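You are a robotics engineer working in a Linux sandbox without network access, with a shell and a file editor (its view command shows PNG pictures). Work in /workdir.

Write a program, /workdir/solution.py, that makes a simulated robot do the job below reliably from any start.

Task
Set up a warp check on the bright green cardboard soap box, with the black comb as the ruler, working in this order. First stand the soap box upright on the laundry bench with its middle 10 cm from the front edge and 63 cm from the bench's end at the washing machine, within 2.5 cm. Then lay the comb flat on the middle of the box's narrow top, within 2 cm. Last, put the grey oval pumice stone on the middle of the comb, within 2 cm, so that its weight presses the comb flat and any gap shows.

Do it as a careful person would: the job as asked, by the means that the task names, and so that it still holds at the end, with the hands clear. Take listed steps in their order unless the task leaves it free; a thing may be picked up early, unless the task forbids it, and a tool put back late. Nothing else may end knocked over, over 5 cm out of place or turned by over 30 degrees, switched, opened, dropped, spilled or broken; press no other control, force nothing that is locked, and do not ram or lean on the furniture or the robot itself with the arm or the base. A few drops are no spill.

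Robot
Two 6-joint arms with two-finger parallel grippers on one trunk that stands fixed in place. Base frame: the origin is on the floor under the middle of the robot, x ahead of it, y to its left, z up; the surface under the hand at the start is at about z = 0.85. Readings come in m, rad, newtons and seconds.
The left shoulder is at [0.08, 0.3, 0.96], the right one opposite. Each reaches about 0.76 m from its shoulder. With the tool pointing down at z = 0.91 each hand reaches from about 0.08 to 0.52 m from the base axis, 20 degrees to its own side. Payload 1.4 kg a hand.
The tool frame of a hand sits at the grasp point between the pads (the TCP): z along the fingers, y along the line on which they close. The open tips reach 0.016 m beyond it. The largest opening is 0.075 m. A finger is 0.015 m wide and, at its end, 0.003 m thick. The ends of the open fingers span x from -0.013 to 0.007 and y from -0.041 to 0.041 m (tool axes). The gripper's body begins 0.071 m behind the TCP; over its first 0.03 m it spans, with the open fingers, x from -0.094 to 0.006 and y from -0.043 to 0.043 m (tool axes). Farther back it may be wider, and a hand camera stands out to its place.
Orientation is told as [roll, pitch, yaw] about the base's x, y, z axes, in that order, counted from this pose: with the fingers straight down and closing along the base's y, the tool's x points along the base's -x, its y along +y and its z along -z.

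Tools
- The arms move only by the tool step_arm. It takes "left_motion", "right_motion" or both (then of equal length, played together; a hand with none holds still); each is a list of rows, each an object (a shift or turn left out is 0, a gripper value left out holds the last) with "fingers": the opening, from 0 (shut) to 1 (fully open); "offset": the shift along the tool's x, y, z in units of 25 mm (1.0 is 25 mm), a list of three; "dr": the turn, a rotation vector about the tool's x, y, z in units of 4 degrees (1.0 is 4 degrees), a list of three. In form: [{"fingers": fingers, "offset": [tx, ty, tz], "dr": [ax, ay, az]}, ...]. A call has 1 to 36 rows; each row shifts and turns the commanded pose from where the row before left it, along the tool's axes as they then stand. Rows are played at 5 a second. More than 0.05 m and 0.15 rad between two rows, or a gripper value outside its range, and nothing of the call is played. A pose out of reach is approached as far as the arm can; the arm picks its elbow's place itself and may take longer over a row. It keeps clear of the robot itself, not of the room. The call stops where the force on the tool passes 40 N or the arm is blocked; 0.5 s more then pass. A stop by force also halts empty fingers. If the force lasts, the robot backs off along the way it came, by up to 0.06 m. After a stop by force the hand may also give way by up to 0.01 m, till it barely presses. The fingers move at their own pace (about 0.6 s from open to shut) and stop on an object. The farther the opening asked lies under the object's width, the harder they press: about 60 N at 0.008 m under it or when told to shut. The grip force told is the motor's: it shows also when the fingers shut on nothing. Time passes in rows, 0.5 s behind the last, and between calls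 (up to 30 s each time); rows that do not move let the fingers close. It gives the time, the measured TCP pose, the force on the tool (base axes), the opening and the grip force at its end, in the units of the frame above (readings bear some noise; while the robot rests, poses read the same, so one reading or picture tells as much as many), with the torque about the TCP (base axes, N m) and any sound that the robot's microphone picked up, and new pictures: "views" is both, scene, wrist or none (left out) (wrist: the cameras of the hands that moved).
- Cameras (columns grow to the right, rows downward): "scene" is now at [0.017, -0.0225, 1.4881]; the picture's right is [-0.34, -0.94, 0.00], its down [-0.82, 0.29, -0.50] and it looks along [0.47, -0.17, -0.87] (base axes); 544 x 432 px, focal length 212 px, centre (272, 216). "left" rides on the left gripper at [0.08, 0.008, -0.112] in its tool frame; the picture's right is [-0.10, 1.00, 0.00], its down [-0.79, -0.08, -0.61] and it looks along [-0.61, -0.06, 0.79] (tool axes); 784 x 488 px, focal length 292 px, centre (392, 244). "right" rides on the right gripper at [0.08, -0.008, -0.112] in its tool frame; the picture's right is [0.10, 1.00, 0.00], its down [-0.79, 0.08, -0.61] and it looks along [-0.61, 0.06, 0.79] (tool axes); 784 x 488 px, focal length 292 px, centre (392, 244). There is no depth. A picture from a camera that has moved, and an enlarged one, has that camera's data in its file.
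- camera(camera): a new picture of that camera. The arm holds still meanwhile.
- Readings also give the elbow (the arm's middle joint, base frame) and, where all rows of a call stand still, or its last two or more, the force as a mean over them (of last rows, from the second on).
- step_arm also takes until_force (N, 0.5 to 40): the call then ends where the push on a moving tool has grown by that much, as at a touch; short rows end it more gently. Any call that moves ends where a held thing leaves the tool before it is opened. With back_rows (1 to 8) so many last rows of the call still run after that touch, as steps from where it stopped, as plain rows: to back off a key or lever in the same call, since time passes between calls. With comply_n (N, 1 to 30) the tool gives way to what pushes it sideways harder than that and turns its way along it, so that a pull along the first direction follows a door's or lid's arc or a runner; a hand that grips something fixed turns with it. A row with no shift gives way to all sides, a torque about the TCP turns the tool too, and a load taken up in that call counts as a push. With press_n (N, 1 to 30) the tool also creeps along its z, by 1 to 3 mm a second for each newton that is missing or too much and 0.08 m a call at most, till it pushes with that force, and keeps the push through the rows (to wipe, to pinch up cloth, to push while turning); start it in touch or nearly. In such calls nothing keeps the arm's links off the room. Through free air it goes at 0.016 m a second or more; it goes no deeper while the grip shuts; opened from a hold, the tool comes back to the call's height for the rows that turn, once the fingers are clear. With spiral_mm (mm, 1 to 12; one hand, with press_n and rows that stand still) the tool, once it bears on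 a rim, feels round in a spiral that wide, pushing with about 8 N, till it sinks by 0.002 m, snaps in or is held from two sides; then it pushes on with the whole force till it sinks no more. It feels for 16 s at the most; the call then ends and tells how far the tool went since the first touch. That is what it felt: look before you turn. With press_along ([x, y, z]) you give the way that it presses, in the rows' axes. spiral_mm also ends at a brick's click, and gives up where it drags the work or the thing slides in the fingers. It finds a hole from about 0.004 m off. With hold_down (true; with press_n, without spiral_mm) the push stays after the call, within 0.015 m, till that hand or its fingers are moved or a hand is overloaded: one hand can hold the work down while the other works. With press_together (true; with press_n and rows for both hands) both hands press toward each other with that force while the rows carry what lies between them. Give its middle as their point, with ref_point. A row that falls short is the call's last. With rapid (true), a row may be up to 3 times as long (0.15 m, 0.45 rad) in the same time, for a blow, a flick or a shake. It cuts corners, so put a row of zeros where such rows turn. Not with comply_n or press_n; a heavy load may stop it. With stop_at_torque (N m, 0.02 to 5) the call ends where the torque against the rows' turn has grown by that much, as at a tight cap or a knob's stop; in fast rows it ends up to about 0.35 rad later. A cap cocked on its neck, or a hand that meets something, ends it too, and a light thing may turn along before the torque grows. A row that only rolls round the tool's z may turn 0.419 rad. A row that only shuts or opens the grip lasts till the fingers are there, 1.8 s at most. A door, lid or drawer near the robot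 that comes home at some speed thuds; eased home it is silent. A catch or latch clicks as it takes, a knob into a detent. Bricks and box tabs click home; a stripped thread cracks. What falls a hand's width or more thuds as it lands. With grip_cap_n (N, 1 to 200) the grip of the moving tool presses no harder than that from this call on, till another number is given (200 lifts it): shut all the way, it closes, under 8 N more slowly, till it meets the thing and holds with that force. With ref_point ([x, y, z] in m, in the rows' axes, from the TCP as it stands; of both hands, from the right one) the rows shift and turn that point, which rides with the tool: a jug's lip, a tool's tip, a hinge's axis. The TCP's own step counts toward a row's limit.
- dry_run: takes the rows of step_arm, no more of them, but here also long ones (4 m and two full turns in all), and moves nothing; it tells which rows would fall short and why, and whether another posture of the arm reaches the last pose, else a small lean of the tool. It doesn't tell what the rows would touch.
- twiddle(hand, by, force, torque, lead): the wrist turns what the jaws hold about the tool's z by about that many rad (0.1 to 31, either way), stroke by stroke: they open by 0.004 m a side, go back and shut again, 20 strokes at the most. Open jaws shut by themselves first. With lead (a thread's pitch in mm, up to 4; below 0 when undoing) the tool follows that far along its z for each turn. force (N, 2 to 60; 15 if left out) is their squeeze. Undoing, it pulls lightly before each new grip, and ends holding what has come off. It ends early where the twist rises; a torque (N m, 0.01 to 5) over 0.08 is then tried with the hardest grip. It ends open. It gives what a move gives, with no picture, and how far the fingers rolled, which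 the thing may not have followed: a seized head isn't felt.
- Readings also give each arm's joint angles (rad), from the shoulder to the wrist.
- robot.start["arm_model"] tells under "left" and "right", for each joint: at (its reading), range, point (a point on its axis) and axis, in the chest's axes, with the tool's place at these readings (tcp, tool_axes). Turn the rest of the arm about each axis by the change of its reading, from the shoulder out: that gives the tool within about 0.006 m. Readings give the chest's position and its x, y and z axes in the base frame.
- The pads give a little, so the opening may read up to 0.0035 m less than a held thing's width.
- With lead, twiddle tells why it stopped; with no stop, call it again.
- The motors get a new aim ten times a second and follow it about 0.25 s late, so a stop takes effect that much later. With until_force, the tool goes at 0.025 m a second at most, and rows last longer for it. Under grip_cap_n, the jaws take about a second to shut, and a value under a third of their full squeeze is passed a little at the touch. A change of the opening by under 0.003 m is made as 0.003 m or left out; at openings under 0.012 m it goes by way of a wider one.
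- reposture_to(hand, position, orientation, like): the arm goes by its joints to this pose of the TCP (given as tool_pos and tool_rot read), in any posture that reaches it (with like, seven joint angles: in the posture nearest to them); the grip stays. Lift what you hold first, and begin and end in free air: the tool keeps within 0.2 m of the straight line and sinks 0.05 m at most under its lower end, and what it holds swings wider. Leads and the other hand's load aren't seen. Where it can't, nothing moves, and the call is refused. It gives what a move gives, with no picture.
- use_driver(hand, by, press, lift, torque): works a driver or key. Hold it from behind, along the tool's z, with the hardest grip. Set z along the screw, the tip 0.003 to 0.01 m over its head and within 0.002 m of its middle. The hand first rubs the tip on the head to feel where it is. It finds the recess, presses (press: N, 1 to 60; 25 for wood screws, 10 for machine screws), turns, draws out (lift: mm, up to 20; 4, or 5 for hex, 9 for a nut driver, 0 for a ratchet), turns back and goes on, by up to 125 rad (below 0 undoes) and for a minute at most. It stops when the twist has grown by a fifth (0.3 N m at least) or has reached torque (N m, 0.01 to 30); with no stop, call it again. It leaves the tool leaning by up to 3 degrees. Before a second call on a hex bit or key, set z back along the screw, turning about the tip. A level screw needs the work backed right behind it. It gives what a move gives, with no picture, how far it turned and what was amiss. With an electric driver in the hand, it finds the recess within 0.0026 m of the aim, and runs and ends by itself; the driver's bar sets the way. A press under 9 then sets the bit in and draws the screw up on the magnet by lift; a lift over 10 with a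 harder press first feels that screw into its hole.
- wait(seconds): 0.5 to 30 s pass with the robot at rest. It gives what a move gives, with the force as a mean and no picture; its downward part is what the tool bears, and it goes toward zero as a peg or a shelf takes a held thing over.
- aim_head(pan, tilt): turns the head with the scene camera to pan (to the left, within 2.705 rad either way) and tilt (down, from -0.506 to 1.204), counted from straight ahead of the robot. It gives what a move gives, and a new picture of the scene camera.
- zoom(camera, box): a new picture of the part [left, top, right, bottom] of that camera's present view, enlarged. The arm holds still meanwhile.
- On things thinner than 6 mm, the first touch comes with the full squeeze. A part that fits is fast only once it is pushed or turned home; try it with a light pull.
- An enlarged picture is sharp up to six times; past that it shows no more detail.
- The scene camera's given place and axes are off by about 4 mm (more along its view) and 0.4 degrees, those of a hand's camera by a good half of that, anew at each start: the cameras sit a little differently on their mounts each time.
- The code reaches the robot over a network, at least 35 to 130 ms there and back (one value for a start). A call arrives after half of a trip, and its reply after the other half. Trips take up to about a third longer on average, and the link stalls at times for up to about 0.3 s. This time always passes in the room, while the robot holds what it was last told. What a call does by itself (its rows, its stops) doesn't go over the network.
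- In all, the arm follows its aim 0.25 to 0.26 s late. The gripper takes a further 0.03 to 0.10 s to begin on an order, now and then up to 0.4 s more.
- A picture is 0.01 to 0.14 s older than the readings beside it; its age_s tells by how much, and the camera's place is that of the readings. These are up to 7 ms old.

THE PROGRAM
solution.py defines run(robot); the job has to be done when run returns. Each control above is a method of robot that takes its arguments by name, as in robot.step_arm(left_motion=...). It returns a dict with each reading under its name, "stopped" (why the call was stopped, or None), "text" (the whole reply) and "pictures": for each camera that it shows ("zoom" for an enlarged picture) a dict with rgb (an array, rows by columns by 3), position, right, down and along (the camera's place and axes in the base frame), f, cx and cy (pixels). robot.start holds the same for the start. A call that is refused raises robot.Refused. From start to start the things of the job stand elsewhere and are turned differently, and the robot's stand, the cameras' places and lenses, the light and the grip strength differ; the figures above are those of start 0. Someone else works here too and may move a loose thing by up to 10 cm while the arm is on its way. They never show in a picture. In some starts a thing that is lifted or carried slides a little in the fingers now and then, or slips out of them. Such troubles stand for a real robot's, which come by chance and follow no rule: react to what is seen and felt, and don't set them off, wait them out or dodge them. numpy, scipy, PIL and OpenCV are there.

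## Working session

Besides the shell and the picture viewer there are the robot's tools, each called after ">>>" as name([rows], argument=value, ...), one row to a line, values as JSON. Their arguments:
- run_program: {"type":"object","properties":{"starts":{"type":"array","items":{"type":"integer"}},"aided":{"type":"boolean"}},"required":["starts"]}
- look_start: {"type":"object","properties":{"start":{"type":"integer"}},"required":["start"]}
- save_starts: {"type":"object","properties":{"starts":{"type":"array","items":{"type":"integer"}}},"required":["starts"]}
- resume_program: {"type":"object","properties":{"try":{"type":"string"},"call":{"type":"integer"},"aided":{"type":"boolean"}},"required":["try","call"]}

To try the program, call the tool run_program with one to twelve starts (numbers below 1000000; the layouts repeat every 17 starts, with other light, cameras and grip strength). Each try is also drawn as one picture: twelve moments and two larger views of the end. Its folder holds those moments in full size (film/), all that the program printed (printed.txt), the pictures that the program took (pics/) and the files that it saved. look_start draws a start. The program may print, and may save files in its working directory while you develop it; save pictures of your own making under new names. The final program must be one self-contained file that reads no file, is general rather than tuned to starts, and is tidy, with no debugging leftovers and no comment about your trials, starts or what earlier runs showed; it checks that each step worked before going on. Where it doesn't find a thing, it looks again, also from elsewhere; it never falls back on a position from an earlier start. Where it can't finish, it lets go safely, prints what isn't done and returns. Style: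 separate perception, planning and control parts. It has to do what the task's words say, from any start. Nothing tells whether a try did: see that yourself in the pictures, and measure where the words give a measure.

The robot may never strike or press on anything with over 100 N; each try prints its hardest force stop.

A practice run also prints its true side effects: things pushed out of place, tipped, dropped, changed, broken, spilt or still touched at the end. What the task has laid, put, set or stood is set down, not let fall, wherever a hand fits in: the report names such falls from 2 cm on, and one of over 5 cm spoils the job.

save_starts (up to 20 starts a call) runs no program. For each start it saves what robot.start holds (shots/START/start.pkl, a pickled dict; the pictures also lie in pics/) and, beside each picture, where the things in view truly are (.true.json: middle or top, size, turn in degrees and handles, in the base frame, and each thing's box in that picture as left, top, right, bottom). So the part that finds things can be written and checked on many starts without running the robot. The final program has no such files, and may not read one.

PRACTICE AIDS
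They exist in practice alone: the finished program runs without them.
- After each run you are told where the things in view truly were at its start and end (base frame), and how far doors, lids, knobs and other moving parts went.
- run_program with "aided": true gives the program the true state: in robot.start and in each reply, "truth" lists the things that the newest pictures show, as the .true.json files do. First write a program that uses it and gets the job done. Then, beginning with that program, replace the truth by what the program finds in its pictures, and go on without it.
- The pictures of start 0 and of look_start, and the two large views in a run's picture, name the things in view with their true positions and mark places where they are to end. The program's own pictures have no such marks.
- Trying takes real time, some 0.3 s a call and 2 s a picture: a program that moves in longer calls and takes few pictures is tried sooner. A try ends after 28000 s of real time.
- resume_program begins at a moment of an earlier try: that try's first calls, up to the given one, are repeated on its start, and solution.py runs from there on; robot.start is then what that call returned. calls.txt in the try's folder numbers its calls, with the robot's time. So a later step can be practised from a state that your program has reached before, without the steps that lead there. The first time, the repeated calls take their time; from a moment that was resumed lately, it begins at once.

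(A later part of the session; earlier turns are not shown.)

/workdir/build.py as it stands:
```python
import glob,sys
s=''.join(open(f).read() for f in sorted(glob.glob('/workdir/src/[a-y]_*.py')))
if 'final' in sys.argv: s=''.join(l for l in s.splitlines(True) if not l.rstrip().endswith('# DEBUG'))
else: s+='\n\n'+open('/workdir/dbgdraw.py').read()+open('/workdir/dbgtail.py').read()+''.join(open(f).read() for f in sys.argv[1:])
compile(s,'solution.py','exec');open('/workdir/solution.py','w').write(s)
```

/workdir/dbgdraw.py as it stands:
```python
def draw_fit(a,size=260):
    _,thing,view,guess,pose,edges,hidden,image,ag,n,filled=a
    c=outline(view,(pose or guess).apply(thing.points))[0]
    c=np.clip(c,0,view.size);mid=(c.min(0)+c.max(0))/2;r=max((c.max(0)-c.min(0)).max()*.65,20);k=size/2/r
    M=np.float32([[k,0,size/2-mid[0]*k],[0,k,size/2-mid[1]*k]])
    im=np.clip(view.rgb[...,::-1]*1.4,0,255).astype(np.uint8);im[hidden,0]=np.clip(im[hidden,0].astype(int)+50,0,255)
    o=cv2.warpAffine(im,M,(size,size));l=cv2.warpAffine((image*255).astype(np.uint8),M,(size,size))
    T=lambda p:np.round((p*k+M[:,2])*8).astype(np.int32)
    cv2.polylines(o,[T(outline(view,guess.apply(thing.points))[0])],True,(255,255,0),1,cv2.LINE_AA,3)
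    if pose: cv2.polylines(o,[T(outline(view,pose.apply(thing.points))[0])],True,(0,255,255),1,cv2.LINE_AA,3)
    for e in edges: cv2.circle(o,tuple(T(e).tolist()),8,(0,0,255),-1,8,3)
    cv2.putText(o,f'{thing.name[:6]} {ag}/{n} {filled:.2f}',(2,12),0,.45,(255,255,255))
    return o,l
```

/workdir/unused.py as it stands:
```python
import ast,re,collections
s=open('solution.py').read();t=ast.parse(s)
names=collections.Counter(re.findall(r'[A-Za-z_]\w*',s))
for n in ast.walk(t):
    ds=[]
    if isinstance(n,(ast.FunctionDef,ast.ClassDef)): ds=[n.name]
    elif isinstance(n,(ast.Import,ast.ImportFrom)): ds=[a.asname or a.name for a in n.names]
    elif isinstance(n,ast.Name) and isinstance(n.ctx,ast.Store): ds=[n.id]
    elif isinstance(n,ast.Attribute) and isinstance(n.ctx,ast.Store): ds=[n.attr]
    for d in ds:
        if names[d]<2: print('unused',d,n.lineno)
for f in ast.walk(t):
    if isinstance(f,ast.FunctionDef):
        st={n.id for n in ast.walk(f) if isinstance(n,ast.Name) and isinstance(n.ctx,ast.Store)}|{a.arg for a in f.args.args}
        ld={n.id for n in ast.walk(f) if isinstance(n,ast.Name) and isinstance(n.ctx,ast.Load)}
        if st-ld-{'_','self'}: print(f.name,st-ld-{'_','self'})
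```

View /workdir/v/a.png

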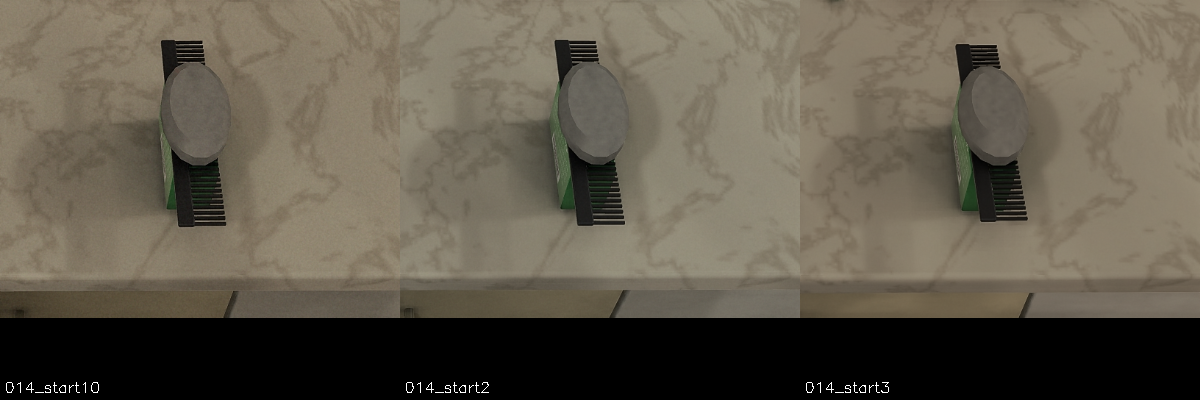

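```bash
cd /workdir && python3 build.py final && python3 unused.py && awk 'length>100{print FNR": too long"}' solution.py; grep -nE "trace|DEBUG|TEST|truth|open\(|pickle|imwrite" solution.py; wc -l solution.py; python3 -c "import solution; print('imports ok')"; grep -nE '^\s*#|^\s*"""' solution.py | grep -v "# ====" | grep -iE "start|trial|run|earlier|try" ; cp solution.py final_v1.py
```

```text
unused __matmul__ 50
1630 solution.py
imports ok
20:# The job and its geometry (metres, radians, newtons)
83:    """A convex thing; its x runs along its length and the fingers close along its y."""
192:    """A raster on the bench top; rows run along x and columns along y."""
223:    """The mask grown by so many pixels, or shrunk where the radius is negative."""
862:    """A pose on the way from start to end that swings round an upright axis."""
968:    """One hand takes a thing from start to goal; style is the grasp's tilt and offset."""
1124:    """Poses of the thing from over start to over goal, as low as what lies between allows."""
```

>>> run_program(starts=[52,53,54,55,56,57,58,59,60,61,62,63])

```text
start 52: the program ran to its end; ended at 206 s after 106 calls; force stops 0; side effects: none; picture: runs/015_start52/film.png
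truly, at the start (base frame, m): soap box middle [0.487, -0.072, 0.879], turned 0.0 degrees; laundry bench top [0.72, -0.055, 0.85], turned -90.0 degrees; comb middle [0.443, -0.388, 0.852], turned 0.0 degrees; pumice stone middle [0.542, 0.054, 0.864], turned 0.0 degrees; olive soap bar middle [0.67, -0.29, 0.865], turned -96.0 degrees; reading glasses middle [0.675, 0.32, 0.858], turned -86.0 degrees; right arm of the reading glasses middle [0.681, 0.321, 0.865], turned to -0.0 degrees (shut 0.0, open 92.0); left arm of the reading glasses middle [0.681, 0.32, 0.859], turned to -0.0 degrees (shut 0.0, open 92.0); stain brush middle [0.665, -0.18, 0.867], turned -82.0 degrees; bangle middle [0.68, 0.17, 0.854], turned -90.0 degrees; dosing cup middle [0.69, -0.41, 0.899], turned -90.0 degrees; finger ring middle [0.65, 0.09, 0.854], turned -90.0 degrees; top peg drawer middle [0.571, 0.47, 0.656], slid to 0.0 (shut 0.0, open 0.43); rechargeable battery middle [0.66, -0.086, 0.857], turned -90.0 degrees; cleaning cloth middle [0.487, -0.642, 0.851], its own corners [[0.371, -0.533, 0.851], [0.377, -0.751, 0.851], [0.597, -0.746, 0.851], [0.591, -0.528, 0.851]], 100% lying open; ultrasonic start button middle [0.786, 0.286, 0.883], slid to -0.0 (shut 0.0, open 0.003)
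truly, at the end (base frame, m): soap box middle [0.447, -0.197, 0.879], turned 0.0 degrees; laundry bench top [0.72, -0.055, 0.85], turned -90.0 degrees; comb middle [0.445, -0.197, 0.91], turned 0.0 degrees; pumice stone middle [0.448, -0.197, 0.926], turned 0.0 degrees; cleaning cloth middle [0.487, -0.642, 0.851], its own corners [[0.371, -0.533, 0.851], [0.377, -0.751, 0.851], [0.597, -0.746, 0.851], [0.591, -0.528, 0.851]], 100% lying open
truly, parts that move: right arm of the reading glasses turns from 0 (shut) to 92 (open) degrees: -0 at the start, -0 to -0 on the way, -0 at the end; left arm of the reading glasses turns from 0 (shut) to 92 (open) degrees: -0 at the start, -0 to -0 on the way, -0 at the end; top peg drawer slides from 0 (shut) to 430 (open) mm: 0 at the start, 0 to 0 on the way, 0 at the end; ultrasonic start button slides from 0 (shut) to 3 (open) mm: -0 at the start, -0 to -0 on the way, -0 at the end; hand washer crank turns from 0 (shut) to 360 (open) degrees: 0 at the start, 0 to 0 on the way, 0 at the end; top mending drawer slides from 0 (shut) to 430 (open) mm: 0 at the start, 0 to 0 on the way, 0 at the end; left charger spring contact slides from 0 (shut) to 4 (open) mm: -0 at the start, -0 to -0 on the way, -0 at the end; right charger spring contact slides from 0 (shut) to 4 (open) mm: -0 at the start, -0 to -0 on the way, -0 at the end
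The warp check is set up.

start 53: the program ran to its end; ended at 205 s after 105 calls; force stops 0; side effects: none; picture: runs/015_start53/film.png
truly, at the start (base frame, m): soap box middle [0.489, -0.04, 0.879], turned 0.0 degrees; laundry bench top [0.67, -0.005, 0.85], turned -90.0 degrees; comb middle [0.457, -0.327, 0.852], turned 0.0 degrees; pumice stone middle [0.409, 0.253, 0.864], turned 0.0 degrees; olive soap bar middle [0.62, -0.24, 0.865], turned -96.0 degrees; dosing cup middle [0.64, -0.36, 0.899], turned -90.0 degrees; stain brush middle [0.615, -0.13, 0.867], turned -82.0 degrees; cleaning cloth middle [0.437, -0.592, 0.851], its own corners [[0.321, -0.483, 0.851], [0.327, -0.701, 0.851], [0.547, -0.696, 0.851], [0.541, -0.478, 0.851]], 100% lying open; reading glasses middle [0.625, 0.37, 0.858], turned -86.0 degrees; right arm of the reading glasses middle [0.631, 0.371, 0.865], turned to -0.0 degrees (shut 0.0, open 92.0); bangle middle [0.63, 0.22, 0.854], turned -90.0 degrees; finger ring middle [0.6, 0.14, 0.854], turned -90.0 degrees; rechargeable battery middle [0.61, -0.036, 0.857], turned -90.0 degrees; capsule bowl middle [0.66, -0.52, 0.876], turned -90.0 degrees; top peg drawer middle [0.521, 0.52, 0.656], slid to 0.0 (shut 0.0, open 0.43); top mending drawer middle [0.521, 0.04, 0.656], slid to 0.0 (shut 0.0, open 0.43)
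truly, at the end (base frame, m): soap box middle [0.399, -0.146, 0.879], turned 0.0 degrees; laundry bench top [0.67, -0.005, 0.85], turned -90.0 degrees; comb middle [0.396, -0.145, 0.91], turned 0.0 degrees; pumice stone middle [0.398, -0.147, 0.926], turned 0.0 degrees; cleaning cloth middle [0.437, -0.592, 0.851], its own corners [[0.321, -0.483, 0.851], [0.327, -0.701, 0.851], [0.547, -0.696, 0.851], [0.541, -0.478, 0.851]], 100% lying open
truly, parts that move: right arm of the reading glasses turns from 0 (shut) to 92 (open) degrees: -0 at the start, -0 to -0 on the way, -0 at the end; top peg drawer slides from 0 (shut) to 430 (open) mm: 0 at the start, 0 to 0 on the way, 0 at the end; top mending drawer slides from 0 (shut) to 430 (open) mm: 0 at the start, 0 to 0 on the way, 0 at the end; dosing scale tare button slides from 0 (shut) to 2 (open) mm: -0 at the start, -0 to -0 on the way, -0 at the end; ultrasonic start button slides from 0 (shut) to 3 (open) mm: -0 at the start, -0 to -0 on the way, -0 at the end; hand washer crank turns from 0 (shut) to 360 (open) degrees: 0 at the start, 0 to 0 on the way, 0 at the end; right charger spring contact slides from 0 (shut) to 4 (open) mm: -0 at the start, -0 to -0 on the way, -0 at the end; left charger spring contact slides from 0 (shut) to 4 (open) mm: -0 at the start, -0 to -0 on the way, -0 at the end
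The warp check is set up.

start 54: the program ran to its end; ended at 200 s after 103 calls; force stops 0; side effects: none; picture: runs/015_start54/film.png
truly, at the start (base frame, m): soap box middle [0.506, -0.042, 0.879], turned 0.0 degrees; laundry bench top [0.72, -0.005, 0.85], turned -90.0 degrees; comb middle [0.498, -0.31, 0.852], turned 0.0 degrees; pumice stone middle [0.485, 0.277, 0.864], turned 0.0 degrees; olive soap bar middle [0.67, -0.24, 0.865], turned -96.0 degrees; reading glasses middle [0.675, 0.37, 0.858], turned -86.0 degrees; bangle middle [0.68, 0.22, 0.854], turned -90.0 degrees; dosing cup middle [0.69, -0.36, 0.899], turned -90.0 degrees; finger ring middle [0.65, 0.14, 0.854], turned -90.0 degrees; cleaning cloth middle [0.487, -0.592, 0.851], its own corners [[0.371, -0.483, 0.851], [0.377, -0.701, 0.851], [0.597, -0.696, 0.851], [0.591, -0.478, 0.851]], 100% lying open; stain brush middle [0.665, -0.13, 0.867], turned -82.0 degrees; top peg drawer middle [0.571, 0.52, 0.656], slid to 0.0 (shut 0.0, open 0.43); rechargeable battery middle [0.66, -0.036, 0.857], turned -90.0 degrees; rechargeable battery middle [0.675, 0.044, 0.857], turned -90.0 degrees; capsule bowl middle [0.71, -0.52, 0.876], turned -90.0 degrees; top mending drawer middle [0.571, 0.04, 0.656], slid to 0.0 (shut 0.0, open 0.43)
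truly, at the end (base frame, m): soap box middle [0.448, -0.147, 0.879], turned 1.0 degrees; laundry bench top [0.72, -0.005, 0.85], turned -90.0 degrees; comb middle [0.446, -0.145, 0.91], turned 0.0 degrees; pumice stone middle [0.45, -0.147, 0.926], turned 1.0 degrees; cleaning cloth middle [0.487, -0.592, 0.851], its own corners [[0.371, -0.483, 0.851], [0.377, -0.701, 0.851], [0.597, -0.696, 0.851], [0.591, -0.478, 0.851]], 100% lying open
truly, parts that move: top peg drawer slides from 0 (shut) to 430 (open) mm: 0 at the start, 0 to 0 on the way, 0 at the end; top mending drawer slides from 0 (shut) to 430 (open) mm: 0 at the start, 0 to 0 on the way, 0 at the end; right arm of the reading glasses turns from 0 (shut) to 92 (open) degrees: -0 at the start, -0 to -0 on the way, -0 at the end; left arm of the reading glasses turns from 0 (shut) to 92 (open) degrees: -0 at the start, -0 to -0 on the way, -0 at the end; ultrasonic start button slides from 0 (shut) to 3 (open) mm: -0 at the start, -0 to -0 on the way, -0 at the end; hand washer crank turns from 0 (shut) to 360 (open) degrees: 0 at the start, 0 to 0 on the way, 0 at the end; right charger spring contact slides from 0 (shut) to 4 (open) mm: -0 at the start, -0 to -0 on the way, -0 at the end; left charger spring contact slides from 0 (shut) to 4 (open) mm: -0 at the start, -0 to -0 on the way, -0 at the end
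The warp check is set up.

start 55: the program ran to its end; ended at 217 s after 115 calls; force stops 0; side effects: none; picture: runs/015_start55/film.png
truly, at the start (base frame, m): soap box middle [0.546, -0.056, 0.879], turned 0.0 degrees; laundry bench top [0.72, -0.055, 0.85], turned -90.0 degrees; comb middle [0.423, -0.402, 0.852], turned 0.0 degrees; pumice stone middle [0.512, 0.207, 0.864], turned 0.0 degrees; olive soap bar middle [0.67, -0.29, 0.865], turned -96.0 degrees; reading glasses middle [0.675, 0.32, 0.858], turned -86.0 degrees; right arm of the reading glasses middle [0.681, 0.321, 0.865], turned to -0.0 degrees (shut 0.0, open 92.0); left arm of the reading glasses middle [0.681, 0.32, 0.859], turned to -0.0 degrees (shut 0.0, open 92.0); stain brush middle [0.665, -0.18, 0.867], turned -82.0 degrees; dosing cup middle [0.69, -0.41, 0.899], turned -90.0 degrees; bangle middle [0.68, 0.17, 0.854], turned -90.0 degrees; finger ring middle [0.65, 0.09, 0.854], turned -90.0 degrees; top peg drawer middle [0.571, 0.47, 0.656], slid to 0.0 (shut 0.0, open 0.43); rechargeable battery middle [0.66, -0.086, 0.857], turned -90.0 degrees; cleaning cloth middle [0.487, -0.642, 0.851], its own corners [[0.371, -0.533, 0.851], [0.377, -0.751, 0.851], [0.597, -0.746, 0.851], [0.591, -0.528, 0.851]], 100% lying open; ultrasonic start button middle [0.786, 0.286, 0.883], slid to -0.0 (shut 0.0, open 0.003)
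truly, at the end (base frame, m): soap box middle [0.448, -0.197, 0.879], turned 1.0 degrees; laundry bench top [0.72, -0.055, 0.85], turned -90.0 degrees; comb middle [0.447, -0.197, 0.91], turned 0.0 degrees; pumice stone middle [0.45, -0.198, 0.926], turned 0.0 degrees; cleaning cloth middle [0.487, -0.642, 0.851], its own corners [[0.371, -0.533, 0.851], [0.377, -0.751, 0.851], [0.597, -0.746, 0.851], [0.591, -0.528, 0.851]], 100% lying open
truly, parts that move: right arm of the reading glasses turns from 0 (shut) to 92 (open) degrees: -0 at the start, -0 to -0 on the way, -0 at the end; left arm of the reading glasses turns from 0 (shut) to 92 (open) degrees: -0 at the start, -0 to -0 on the way, -0 at the end; top peg drawer slides from 0 (shut) to 430 (open) mm: 0 at the start, 0 to 0 on the way, 0 at the end; ultrasonic start button slides from 0 (shut) to 3 (open) mm: -0 at the start, -0 to -0 on the way, -0 at the end; hand washer crank turns from 0 (shut) to 360 (open) degrees: 0 at the start, 0 to 0 on the way, 0 at the end; top mending drawer slides from 0 (shut) to 430 (open) mm: 0 at the start, 0 to 0 on the way, 0 at the end; left charger spring contact slides from 0 (shut) to 4 (open) mm: -0 at the start, -0 to -0 on the way, -0 at the end; right charger spring contact slides from 0 (shut) to 4 (open) mm: -0 at the start, -0 to -0 on the way, -0 at the end
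Looking again: the pumice stone is no longer where it was.
The warp check is set up.

start 56: the program ran to its end; ended at 198 s after 103 calls; force stops 0; side effects: none; picture: runs/015_start56/film.png
truly, at the start (base frame, m): soap box middle [0.473, -0.012, 0.879], turned 0.0 degrees; laundry bench top [0.72, -0.005, 0.85], turned -90.0 degrees; comb middle [0.534, -0.27, 0.852], turned 0.0 degrees; pumice stone middle [0.552, 0.14, 0.864], turned 0.0 degrees; olive soap bar middle [0.67, -0.24, 0.865], turned -96.0 degrees; reading glasses middle [0.675, 0.37, 0.858], turned -86.0 degrees; bangle middle [0.68, 0.22, 0.854], turned -90.0 degrees; dosing cup middle [0.69, -0.36, 0.899], turned -90.0 degrees; finger ring middle [0.65, 0.14, 0.854], turned -90.0 degrees; cleaning cloth middle [0.487, -0.592, 0.851], its own corners [[0.371, -0.483, 0.851], [0.377, -0.701, 0.851], [0.597, -0.696, 0.851], [0.591, -0.478, 0.851]], 100% lying open; stain brush middle [0.665, -0.13, 0.867], turned -82.0 degrees; top peg drawer middle [0.571, 0.52, 0.656], slid to 0.0 (shut 0.0, open 0.43); rechargeable battery middle [0.66, -0.036, 0.857], turned -90.0 degrees; rechargeable battery middle [0.675, 0.044, 0.857], turned -90.0 degrees; capsule bowl middle [0.71, -0.52, 0.876], turned -90.0 degrees; top mending drawer middle [0.571, 0.04, 0.656], slid to 0.0 (shut 0.0, open 0.43)
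truly, at the end (base frame, m): soap box middle [0.45, -0.146, 0.879], turned 0.0 degrees; laundry bench top [0.72, -0.005, 0.85], turned -90.0 degrees; comb middle [0.447, -0.145, 0.91], turned 0.0 degrees; pumice stone middle [0.449, -0.146, 0.926], turned 0.0 degrees; cleaning cloth middle [0.487, -0.592, 0.851], its own corners [[0.371, -0.483, 0.851], [0.377, -0.701, 0.851], [0.597, -0.696, 0.851], [0.591, -0.478, 0.851]], 100% lying open
truly, parts that move: top peg drawer slides from 0 (shut) to 430 (open) mm: 0 at the start, 0 to 0 on the way, 0 at the end; top mending drawer slides from 0 (shut) to 430 (open) mm: 0 at the start, 0 to 0 on the way, 0 at the end; ultrasonic start button slides from 0 (shut) to 3 (open) mm: -0 at the start, -0 to -0 on the way, -0 at the end; hand washer crank turns from 0 (shut) to 360 (open) degrees: 0 at the start, 0 to 0 on the way, 0 at the end; right arm of the reading glasses turns from 0 (shut) to 92 (open) degrees: -0 at the start, -0 to -0 on the way, -0 at the end; left arm of the reading glasses turns from 0 (shut) to 92 (open) degrees: -0 at the start, -0 to -0 on the way, -0 at the end; dosing scale tare button slides from 0 (shut) to 2 (open) mm: -0 at the start, -0 to -0 on the way, -0 at the end; left charger spring contact slides from 0 (shut) to 4 (open) mm: -0 at the start, -0 to -0 on the way, -0 at the end
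The warp check is set up.

start 57: the program ran to its end; ended at 202 s after 103 calls; force stops 0; side effects: none; picture: runs/015_start57/film.png
truly, at the start (base frame, m): soap box middle [0.507, -0.049, 0.879], turned 0.0 degrees; laundry bench top [0.72, -0.005, 0.85], turned -90.0 degrees; comb middle [0.5, -0.407, 0.852], turned 0.0 degrees; pumice stone middle [0.42, 0.214, 0.864], turned 0.0 degrees; olive soap bar middle [0.67, -0.24, 0.865], turned -96.0 degrees; reading glasses middle [0.675, 0.37, 0.858], turned -86.0 degrees; bangle middle [0.68, 0.22, 0.854], turned -90.0 degrees; dosing cup middle [0.69, -0.36, 0.899], turned -90.0 degrees; finger ring middle [0.65, 0.14, 0.854], turned -90.0 degrees; cleaning cloth middle [0.487, -0.592, 0.851], its own corners [[0.371, -0.483, 0.851], [0.377, -0.701, 0.851], [0.597, -0.696, 0.851], [0.591, -0.478, 0.851]], 100% lying open; stain brush middle [0.665, -0.13, 0.867], turned -82.0 degrees; top peg drawer middle [0.571, 0.52, 0.656], slid to 0.0 (shut 0.0, open 0.43); rechargeable battery middle [0.66, -0.036, 0.857], turned -90.0 degrees; rechargeable battery middle [0.675, 0.044, 0.857], turned -90.0 degrees; capsule bowl middle [0.71, -0.52, 0.876], turned -90.0 degrees; top mending drawer middle [0.571, 0.04, 0.656], slid to 0.0 (shut 0.0, open 0.43)
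truly, at the end (base frame, m): soap box middle [0.446, -0.147, 0.879], turned 0.0 degrees; laundry bench top [0.72, -0.005, 0.85], turned -90.0 degrees; comb middle [0.444, -0.147, 0.91], turned 0.0 degrees; pumice stone middle [0.446, -0.147, 0.926], turned 0.0 degrees; cleaning cloth middle [0.487, -0.592, 0.851], its own corners [[0.371, -0.483, 0.851], [0.377, -0.701, 0.851], [0.597, -0.696, 0.851], [0.591, -0.478, 0.851]], 100% lying open
truly, parts that move: top peg drawer slides from 0 (shut) to 430 (open) mm: 0 at the start, 0 to 0 on the way, 0 at the end; top mending drawer slides from 0 (shut) to 430 (open) mm: 0 at the start, 0 to 0 on the way, 0 at the end; ultrasonic start button slides from 0 (shut) to 3 (open) mm: -0 at the start, -0 to -0 on the way, -0 at the end; hand washer crank turns from 0 (shut) to 360 (open) degrees: 0 at the start, 0 to 0 on the way, 0 at the end; right charger spring contact slides from 0 (shut) to 4 (open) mm: -0 at the start, -0 to -0 on the way, -0 at the end; left charger spring contact slides from 0 (shut) to 4 (open) mm: -0 at the start, -0 to -0 on the way, -0 at the end; dosing scale tare button slides from 0 (shut) to 2 (open) mm: -0 at the start, -0 to -0 on the way, -0 at the end; left detergent cupboard door turns from 0 (shut) to 105 (open) degrees: 0 at the start, 0 to 0 on the way, 0 at the end
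The warp check is set up.

start 58: the program ran to its end; ended at 259 s after 132 calls; force stops 0; side effects: none; picture: runs/015_start58/film.png
truly, at the start (base frame, m): soap box middle [0.407, 0.035, 0.879], turned 0.0 degrees; laundry bench top [0.67, 0.045, 0.85], turned -90.0 degrees; comb middle [0.467, -0.254, 0.852], turned 0.0 degrees; pumice stone middle [0.498, 0.352, 0.864], turned 0.0 degrees; finger ring middle [0.6, 0.19, 0.854], turned -90.0 degrees; bangle middle [0.63, 0.27, 0.854], turned -90.0 degrees; dosing cup middle [0.64, -0.31, 0.899], turned -90.0 degrees; cleaning cloth middle [0.437, -0.542, 0.851], its own corners [[0.321, -0.433, 0.851], [0.327, -0.651, 0.851], [0.547, -0.646, 0.851], [0.541, -0.428, 0.851]], 100% lying open; olive soap bar middle [0.62, -0.19, 0.865], turned -96.0 degrees; reading glasses middle [0.625, 0.42, 0.858], turned -86.0 degrees; rechargeable battery middle [0.625, 0.094, 0.857], turned -90.0 degrees; stain brush middle [0.615, -0.08, 0.867], turned -82.0 degrees; capsule bowl middle [0.66, -0.47, 0.876], turned -90.0 degrees; top mending drawer middle [0.521, 0.09, 0.656], slid to 0.0 (shut 0.0, open 0.43); rechargeable battery middle [0.61, 0.014, 0.857], turned -90.0 degrees; top peg drawer middle [0.521, 0.57, 0.656], slid to 0.0 (shut 0.0, open 0.43)
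truly, at the end (base frame, m): soap box middle [0.399, -0.097, 0.879], turned 0.0 degrees; laundry bench top [0.67, 0.045, 0.85], turned -90.0 degrees; comb middle [0.397, -0.097, 0.91], turned 0.0 degrees; pumice stone middle [0.399, -0.097, 0.926], turned 1.0 degrees; cleaning cloth middle [0.437, -0.542, 0.851], its own corners [[0.321, -0.433, 0.851], [0.327, -0.651, 0.851], [0.547, -0.646, 0.851], [0.541, -0.428, 0.851]], 100% lying open
truly, parts that move: top mending drawer slides from 0 (shut) to 430 (open) mm: 0 at the start, 0 to 0 on the way, 0 at the end; top peg drawer slides from 0 (shut) to 430 (open) mm: 0 at the start, 0 to 0 on the way, 0 at the end; ultrasonic start button slides from 0 (shut) to 3 (open) mm: -0 at the start, -0 to -0 on the way, -0 at the end; ultrasonic bath lid turns from 0 (shut) to 105 (open) degrees: -0 at the start, -0 to -0 on the way, -0 at the end; hand washer crank turns from 0 (shut) to 360 (open) degrees: 0 at the start, 0 to 0 on the way, 0 at the end; left charger spring contact slides from 0 (shut) to 4 (open) mm: -0 at the start, -0 to -0 on the way, -0 at the end; right charger spring contact slides from 0 (shut) to 4 (open) mm: -0 at the start, -0 to -0 on the way, -0 at the end; dosing scale tare button slides from 0 (shut) to 2 (open) mm: -0 at the start, -0 to -0 on the way, -0 at the end
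Looking again: the comb is no longer where it was.
Looking again: the left arm stopped: stopped in row 16 (left hand): the held thing left the tool; the commanded pose is now the measured one.
The warp check is set up.

start 59: the program ran to its end; ended at 232 s after 119 calls; force stops 0; side effects: none; picture: runs/015_start59/film.png
truly, at the start (base frame, m): soap box middle [0.523, 0.015, 0.879], turned 0.0 degrees; laundry bench top [0.77, -0.005, 0.85], turned -90.0 degrees; comb middle [0.546, -0.374, 0.852], turned 0.0 degrees; pumice stone middle [0.503, 0.215, 0.864], turned 0.0 degrees; cleaning cloth middle [0.537, -0.592, 0.851], its own corners [[0.421, -0.483, 0.851], [0.427, -0.701, 0.851], [0.647, -0.696, 0.851], [0.641, -0.478, 0.851]], 100% lying open; olive soap bar middle [0.72, -0.24, 0.865], turned -96.0 degrees; reading glasses middle [0.725, 0.37, 0.858], turned -86.0 degrees; bangle middle [0.73, 0.22, 0.854], turned -90.0 degrees; finger ring middle [0.7, 0.14, 0.854], turned -90.0 degrees; dosing cup middle [0.74, -0.36, 0.899], turned -90.0 degrees; stain brush middle [0.715, -0.13, 0.867], turned -82.0 degrees; top peg drawer middle [0.621, 0.52, 0.656], slid to 0.0 (shut 0.0, open 0.43); rechargeable battery middle [0.71, -0.036, 0.857], turned -90.0 degrees; top mending drawer middle [0.621, 0.04, 0.656], slid to 0.0 (shut 0.0, open 0.43); rechargeable battery middle [0.725, 0.044, 0.857], turned -90.0 degrees; capsule bowl middle [0.76, -0.52, 0.876], turned -90.0 degrees
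truly, at the end (base frame, m): soap box middle [0.499, -0.147, 0.879], turned 0.0 degrees; laundry bench top [0.77, -0.005, 0.85], turned -90.0 degrees; comb middle [0.495, -0.145, 0.91], turned 0.0 degrees; pumice stone middle [0.498, -0.147, 0.926], turned 0.0 degrees
truly, parts that move: top peg drawer slides from 0 (shut) to 430 (open) mm: 0 at the start, 0 to 0 on the way, 0 at the end; top mending drawer slides from 0 (shut) to 430 (open) mm: 0 at the start, 0 to 0 on the way, 0 at the end; right arm of the reading glasses turns from 0 (shut) to 92 (open) degrees: -0 at the start, -0 to -0 on the way, -0 at the end; left arm of the reading glasses turns from 0 (shut) to 92 (open) degrees: -0 at the start, -0 to -0 on the way, -0 at the end; ultrasonic start button slides from 0 (shut) to 3 (open) mm: -0 at the start, -0 to -0 on the way, -0 at the end; hand washer crank turns from 0 (shut) to 360 (open) degrees: 0 at the start, 0 to 0 on the way, 0 at the end; left charger spring contact slides from 0 (shut) to 4 (open) mm: -0 at the start, -0 to -0 on the way, -0 at the end; right charger spring contact slides from 0 (shut) to 4 (open) mm: -0 at the start, -0 to -0 on the way, -0 at the end
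Looking again: the comb is no longer where it was.
The warp check is set up.

start 60: the program ran to its end; ended at 261 s after 134 calls; force stops 0; side effects: none; picture: runs/015_start60/film.png
truly, at the start (base frame, m): soap box middle [0.467, 0.015, 0.879], turned 0.0 degrees; laundry bench top [0.72, -0.005, 0.85], turned -90.0 degrees; comb middle [0.433, -0.222, 0.852], turned 0.0 degrees; pumice stone middle [0.569, 0.173, 0.864], turned 0.0 degrees; olive soap bar middle [0.67, -0.24, 0.865], turned -96.0 degrees; reading glasses middle [0.675, 0.37, 0.858], turned -86.0 degrees; left arm of the reading glasses middle [0.681, 0.37, 0.859], turned to -0.0 degrees (shut 0.0, open 92.0); bangle middle [0.68, 0.22, 0.854], turned -90.0 degrees; finger ring middle [0.65, 0.14, 0.854], turned -90.0 degrees; dosing cup middle [0.69, -0.36, 0.899], turned -90.0 degrees; cleaning cloth middle [0.487, -0.592, 0.851], its own corners [[0.371, -0.483, 0.851], [0.377, -0.701, 0.851], [0.597, -0.696, 0.851], [0.591, -0.478, 0.851]], 100% lying open; stain brush middle [0.665, -0.13, 0.867], turned -82.0 degrees; top peg drawer middle [0.571, 0.52, 0.656], slid to 0.0 (shut 0.0, open 0.43); rechargeable battery middle [0.675, 0.044, 0.857], turned -90.0 degrees; rechargeable battery middle [0.66, -0.036, 0.857], turned -90.0 degrees; capsule bowl middle [0.71, -0.52, 0.876], turned -90.0 degrees
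truly, at the end (base frame, m): soap box middle [0.448, -0.147, 0.879], turned 0.0 degrees; laundry bench top [0.72, -0.005, 0.85], turned -90.0 degrees; comb middle [0.446, -0.147, 0.91], turned 0.0 degrees; pumice stone middle [0.448, -0.146, 0.926], turned 0.0 degrees; cleaning cloth middle [0.487, -0.592, 0.851], its own corners [[0.371, -0.483, 0.851], [0.377, -0.701, 0.851], [0.597, -0.696, 0.851], [0.591, -0.478, 0.851]], 100% lying open
truly, parts that move: left arm of the reading glasses turns from 0 (shut) to 92 (open) degrees: -0 at the start, -0 to -0 on the way, -0 at the end; top peg drawer slides from 0 (shut) to 430 (open) mm: 0 at the start, 0 to 0 on the way, 0 at the end; right arm of the reading glasses turns from 0 (shut) to 92 (open) degrees: -0 at the start, -0 to -0 on the way, -0 at the end; top mending drawer slides from 0 (shut) to 430 (open) mm: 0 at the start, 0 to 0 on the way, 0 at the end; ultrasonic start button slides from 0 (shut) to 3 (open) mm: -0 at the start, -0 to -0 on the way, -0 at the end; hand washer crank turns from 0 (shut) to 360 (open) degrees: 0 at the start, 0 to 0 on the way, 0 at the end; dosing scale tare button slides from 0 (shut) to 2 (open) mm: -0 at the start, -0 to -0 on the way, -0 at the end; left detergent cupboard door turns from 0 (shut) to 105 (open) degrees: 0 at the start, 0 to 0 on the way, 0 at the end
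Looking again: the right arm stopped: stopped in row 7 (right hand): the held thing left the tool; the commanded pose is now the measured one.
Looking again: the right arm stopped: stopped in row 9 (right hand): the held thing left the tool; the commanded pose is now the measured one.
The warp check is set up.

start 61: the program ran to its end; ended at 589 s after 305 calls; force stops 1, the hardest at 43 N; side effects: none; picture: runs/015_start61/film.png
truly, at the start (base frame, m): soap box middle [0.456, 0.04, 0.879], turned 0.0 degrees; laundry bench top [0.67, 0.045, 0.85], turned -90.0 degrees; comb middle [0.391, -0.288, 0.852], turned 0.0 degrees; pumice stone middle [0.38, 0.131, 0.864], turned 0.0 degrees; bangle middle [0.63, 0.27, 0.854], turned -90.0 degrees; dosing cup middle [0.64, -0.31, 0.899], turned -90.0 degrees; cleaning cloth middle [0.437, -0.542, 0.851], its own corners [[0.321, -0.433, 0.851], [0.327, -0.651, 0.851], [0.547, -0.646, 0.851], [0.541, -0.428, 0.851]], 100% lying open; olive soap bar middle [0.62, -0.19, 0.865], turned -96.0 degrees; reading glasses middle [0.625, 0.42, 0.858], turned -86.0 degrees; rechargeable battery middle [0.625, 0.094, 0.857], turned -90.0 degrees; capsule bowl middle [0.66, -0.47, 0.876], turned -90.0 degrees; stain brush middle [0.615, -0.08, 0.867], turned -82.0 degrees; detergent capsule middle [0.686, -0.455, 0.864], turned -50.0 degrees; top mending drawer middle [0.521, 0.09, 0.656], slid to 0.0 (shut 0.0, open 0.43); rechargeable battery middle [0.61, 0.014, 0.857], turned -90.0 degrees; top peg drawer middle [0.521, 0.57, 0.656], slid to 0.0 (shut 0.0, open 0.43)
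truly, at the end (base frame, m): soap box middle [0.407, -0.203, 0.879], turned 1.0 degrees; laundry bench top [0.67, 0.045, 0.85], turned -90.0 degrees; comb middle [0.405, -0.203, 0.91], turned 1.0 degrees; pumice stone middle [0.372, 0.045, 0.864], turned -1.0 degrees; cleaning cloth middle [0.437, -0.542, 0.851], its own corners [[0.321, -0.433, 0.851], [0.327, -0.651, 0.851], [0.547, -0.646, 0.851], [0.541, -0.428, 0.851]], 100% lying open
truly, parts that move: top mending drawer slides from 0 (shut) to 430 (open) mm: 0 at the start, 0 to 0 on the way, 0 at the end; top peg drawer slides from 0 (shut) to 430 (open) mm: 0 at the start, 0 to 0 on the way, 0 at the end; right arm of the reading glasses turns from 0 (shut) to 92 (open) degrees: -0 at the start, -0 to -0 on the way, -0 at the end; left arm of the reading glasses turns from 0 (shut) to 92 (open) degrees: -0 at the start, -0 to -0 on the way, -0 at the end; ultrasonic bath lid turns from 0 (shut) to 105 (open) degrees: -0 at the start, -0 to -0 on the way, -0 at the end; hand washer crank turns from 0 (shut) to 360 (open) degrees: 0 at the start, 0 to 0 on the way, 0 at the end; right charger spring contact slides from 0 (shut) to 4 (open) mm: -0 at the start, -0 to -0 on the way, -0 at the end; dosing scale tare button slides from 0 (shut) to 2 (open) mm: -0 at the start, -0 to -0 on the way, -0 at the end
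Looking again: the right arm stopped: stopped in row 9 (right hand): the held thing left the tool; the commanded pose is now the measured one.
Looking again: the right arm stopped: stopped in row 9 (right hand): the held thing left the tool; the commanded pose is now the measured one.
Looking again: the right arm stopped: stopped in row 7 (right hand): the held thing left the tool; the commanded pose is now the measured one.
Looking again: the right arm didn't get where it was sent.
Looking again: the soap box is no longer where it was.
Looking again: the soap box is no longer where it was.
Looking again: the soap box is no longer where it was.
Looking again: the soap box is no longer where it was.
Looking again: the soap box is no longer where it was.
Looking again: the soap box is no longer where it was.
Looking again: the soap box is no longer where it was.
Looking again: the soap box is no longer where it was.
Looking again: the soap box is no longer where it was.
Looking again: the soap box is no longer where it was.
Looking again: the soap box is no longer where it was.
Looking again: the soap box is no longer where it was.
Looking again: the soap box is no longer where it was.
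Looking again: the soap box is no longer where it was.
Looking again: the soap box is no longer where it was.
Looking again: the soap box is no longer where it was.
Looking again: the soap box is no longer where it was.
Not done: stand the soap box at its place on the bench; lay the comb on the box; put the pumice stone on the comb.

start 62: the program ran to its end; ended at 205 s after 103 calls; force stops 0; side effects: none; picture: runs/015_start62/film.png
truly, at the start (base frame, m): soap box middle [0.544, -0.039, 0.879], turned 0.0 degrees; laundry bench top [0.72, -0.005, 0.85], turned -90.0 degrees; comb middle [0.452, -0.35, 0.852], turned 0.0 degrees; pumice stone middle [0.585, 0.287, 0.864], turned 0.0 degrees; olive soap bar middle [0.67, -0.24, 0.865], turned -96.0 degrees; reading glasses middle [0.675, 0.37, 0.858], turned -86.0 degrees; bangle middle [0.68, 0.22, 0.854], turned -90.0 degrees; dosing cup middle [0.69, -0.36, 0.899], turned -90.0 degrees; finger ring middle [0.65, 0.14, 0.854], turned -90.0 degrees; cleaning cloth middle [0.487, -0.592, 0.851], its own corners [[0.371, -0.483, 0.851], [0.377, -0.701, 0.851], [0.597, -0.696, 0.851], [0.591, -0.478, 0.851]], 100% lying open; stain brush middle [0.665, -0.13, 0.867], turned -82.0 degrees; top peg drawer middle [0.571, 0.52, 0.656], slid to 0.0 (shut 0.0, open 0.43); rechargeable battery middle [0.66, -0.036, 0.857], turned -90.0 degrees; rechargeable battery middle [0.675, 0.044, 0.857], turned -90.0 degrees; capsule bowl middle [0.71, -0.52, 0.876], turned -90.0 degrees; top mending drawer middle [0.571, 0.04, 0.656], slid to 0.0 (shut 0.0, open 0.43)
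truly, at the end (base frame, m): soap box middle [0.447, -0.148, 0.879], turned 0.0 degrees; laundry bench top [0.72, -0.005, 0.85], turned -90.0 degrees; comb middle [0.445, -0.148, 0.91], turned -1.0 degrees; pumice stone middle [0.448, -0.15, 0.926], turned -1.0 degrees; cleaning cloth middle [0.487, -0.592, 0.851], its own corners [[0.371, -0.483, 0.851], [0.377, -0.701, 0.851], [0.597, -0.696, 0.851], [0.591, -0.478, 0.851]], 100% lying open
truly, parts that move: top peg drawer slides from 0 (shut) to 430 (open) mm: 0 at the start, 0 to 0 on the way, 0 at the end; top mending drawer slides from 0 (shut) to 430 (open) mm: 0 at the start, 0 to 0 on the way, 0 at the end; right arm of the reading glasses turns from 0 (shut) to 92 (open) degrees: -0 at the start, -0 to -0 on the way, -0 at the end; left arm of the reading glasses turns from 0 (shut) to 92 (open) degrees: -0 at the start, -0 to -0 on the way, -0 at the end; ultrasonic start button slides from 0 (shut) to 3 (open) mm: -0 at the start, -0 to -0 on the way, -0 at the end; hand washer crank turns from 0 (shut) to 360 (open) degrees: 0 at the start, 0 to 0 on the way, 0 at the end; right charger spring contact slides from 0 (shut) to 4 (open) mm: -0 at the start, -0 to -0 on the way, -0 at the end; left charger spring contact slides from 0 (shut) to 4 (open) mm: -0 at the start, -0 to -0 on the way, -0 at the end
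The warp check is set up.

start 63: the program ran to its end; ended at 223 s after 116 calls; force stops 0; side effects: none; picture: runs/015_start63/film.png
truly, at the start (base frame, m): soap box middle [0.583, -0.04, 0.879], turned 0.0 degrees; laundry bench top [0.77, -0.055, 0.85], turned -90.0 degrees; comb middle [0.527, -0.342, 0.852], turned 0.0 degrees; pumice stone middle [0.444, 0.142, 0.864], turned 0.0 degrees; olive soap bar middle [0.72, -0.29, 0.865], turned -96.0 degrees; reading glasses middle [0.725, 0.32, 0.858], turned -86.0 degrees; right arm of the reading glasses middle [0.731, 0.321, 0.865], turned to -0.0 degrees (shut 0.0, open 92.0); left arm of the reading glasses middle [0.731, 0.32, 0.859], turned to -0.0 degrees (shut 0.0, open 92.0); stain brush middle [0.715, -0.18, 0.867], turned -82.0 degrees; bangle middle [0.73, 0.17, 0.854], turned -90.0 degrees; dosing cup middle [0.74, -0.41, 0.899], turned -90.0 degrees; top peg drawer middle [0.621, 0.47, 0.656], slid to 0.0 (shut 0.0, open 0.43); finger ring middle [0.7, 0.09, 0.854], turned -90.0 degrees; cleaning cloth middle [0.537, -0.642, 0.851], its own corners [[0.421, -0.533, 0.851], [0.427, -0.751, 0.851], [0.647, -0.746, 0.851], [0.641, -0.528, 0.851]], 100% lying open; rechargeable battery middle [0.71, -0.086, 0.857], turned -90.0 degrees; hand washer crank middle [0.735, 0.55, 0.967], turned to 0.0 degrees (shut 0.0, open 360.0)
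truly, at the end (base frame, m): soap box middle [0.498, -0.198, 0.879], turned 0.0 degrees; laundry bench top [0.77, -0.055, 0.85], turned -90.0 degrees; comb middle [0.496, -0.198, 0.91], turned 0.0 degrees; pumice stone middle [0.499, -0.198, 0.926], turned -1.0 degrees
truly, parts that move: right arm of the reading glasses turns from 0 (shut) to 92 (open) degrees: -0 at the start, -0 to -0 on the way, -0 at the end; left arm of the reading glasses turns from 0 (shut) to 92 (open) degrees: -0 at the start, -0 to -0 on the way, -0 at the end; top peg drawer slides from 0 (shut) to 430 (open) mm: 0 at the start, 0 to 0 on the way, 0 at the end; hand washer crank turns from 0 (shut) to 360 (open) degrees: 0 at the start, 0 to 0 on the way, 0 at the end; ultrasonic start button slides from 0 (shut) to 3 (open) mm: -0 at the start, -0 to -0 on the way, -0 at the end; top mending drawer slides from 0 (shut) to 430 (open) mm: 0 at the start, 0 to 0 on the way, 0 at the end; left charger spring contact slides from 0 (shut) to 4 (open) mm: -0 at the start, -0 to -0 on the way, -0 at the end; dosing scale tare button slides from 0 (shut) to 2 (open) mm: -0 at the start, -0 to -0 on the way, -0 at the end
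Looking again: the comb is no longer where it was.
The warp check is set up.
```

```bash
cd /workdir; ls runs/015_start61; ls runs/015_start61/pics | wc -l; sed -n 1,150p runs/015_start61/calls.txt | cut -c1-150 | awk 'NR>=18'
```

```text
calls.txt
film
film.png
pics
printed.txt
solution.py
436
18 25.9 s zoom
19 26.0 s zoom
20 30.0 s zoom
21 30.3 s zoom
22 31.0 s zoom
23 31.8 s zoom
24 32.7 s zoom
25 33.5 s zoom
26 34.3 s zoom
27 41.0 s step_arm
28 43.8 s step_arm
29 46.6 s step_arm
30 51.1 s step_arm
31 53.9 s step_arm
32 56.6 s step_arm
33 58.5 s step_arm
34 60.4 s step_arm
35 62.4 s step_arm
36 64.2 s step_arm
37 66.1 s step_arm
38 68.7 s step_arm
39 73.8 s step_arm
40 73.9 s zoom
41 74.0 s zoom
42 74.2 s zoom
43 74.5 s zoom
44 79.1 s step_arm
45 81.8 s step_arm
46 83.9 s step_arm
47 85.7 s step_arm
48 87.1 s step_arm
49 88.5 s step_arm
50 91.7 s step_arm
51 95.8 s step_arm
52 97.4 s step_arm
53 99.2 s step_arm
54 103.6 s step_arm
55 103.7 s zoom
56 103.8 s zoom
57 104.1 s zoom
58 104.5 s zoom
59 105.2 s zoom
60 105.8 s zoom
61 110.4 s step_arm
62 113.0 s step_arm
63 115.0 s step_arm
64 117.1 s step_arm
65 120.3 s step_arm
66 123.1 s step_arm
67 126.3 s step_arm
68 128.7 s step_arm
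69 130.8 s step_arm
70 132.7 s step_arm
71 134.4 s step_arm
72 136.2 s step_arm
73 141.2 s step_arm
74 141.4 s zoom
75 141.5 s zoom
76 141.7 s zoom
77 142.0 s zoom
78 149.4 s step_arm
79 152.2 s step_arm
80 154.9 s step_arm
81 156.9 s step_arm
82 158.3 s step_arm
83 159.7 s step_arm
84 163.3 s step_arm
85 167.4 s step_arm
86 168.8 s step_arm
87 171.0 s step_arm
88 177.0 s step_arm
89 177.1 s zoom
90 177.2 s zoom
91 177.7 s zoom
92 178.4 s zoom
93 179.1 s zoom
94 179.8 s zoom
95 180.1 s zoom
96 186.4 s step_arm
97 189.2 s step_arm
98 191.8 s step_arm
99 193.7 s step_arm
100 197.3 s step_arm
101 200.3 s step_arm
102 201.8 s step_arm
103 204.0 s step_arm
104 209.6 s step_arm
105 209.8 s zoom
106 210.0 s zoom
107 210.5 s zoom
108 211.2 s zoom
109 212.0 s zoom
110 212.7 s zoom
111 213.0 s zoom
112 218.4 s step_arm
113 221.1 s step_arm
114 223.4 s step_arm
115 225.5 s step_arm
116 228.7 s step_arm
117 231.1 s step_arm
118 234.1 s step_arm
119 235.8 s step_arm
120 238.8 s step_arm
121 241.2 s step_arm
122 242.8 s step_arm
123 246.0 s step_arm
124 248.9 s step_arm
125 251.3 s step_arm
126 253.6 s step_arm
127 255.8 s step_arm
128 258.6 s step_arm
129 261.2 s step_arm
130 263.5 s step_arm
131 265.9 s step_arm
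132 268.2 s step_arm
133 270.1 s step_arm
134 272.5 s step_arm
135 273.9 s step_arm
136 276.2 s step_arm
137 280.9 s step_arm
138 281.0 s zoom
139 281.1 s zoom
140 281.3 s zoom
141 281.7 s zoom
142 282.3 s zoom
143 283.0 s zoom
144 288.4 s step_arm
145 294.1 s step_arm
146 299.1 s step_arm
147 304.3 s step_arm
148 307.9 s step_arm
149 311.5 s step_arm
150 318.6 s step_arm
```

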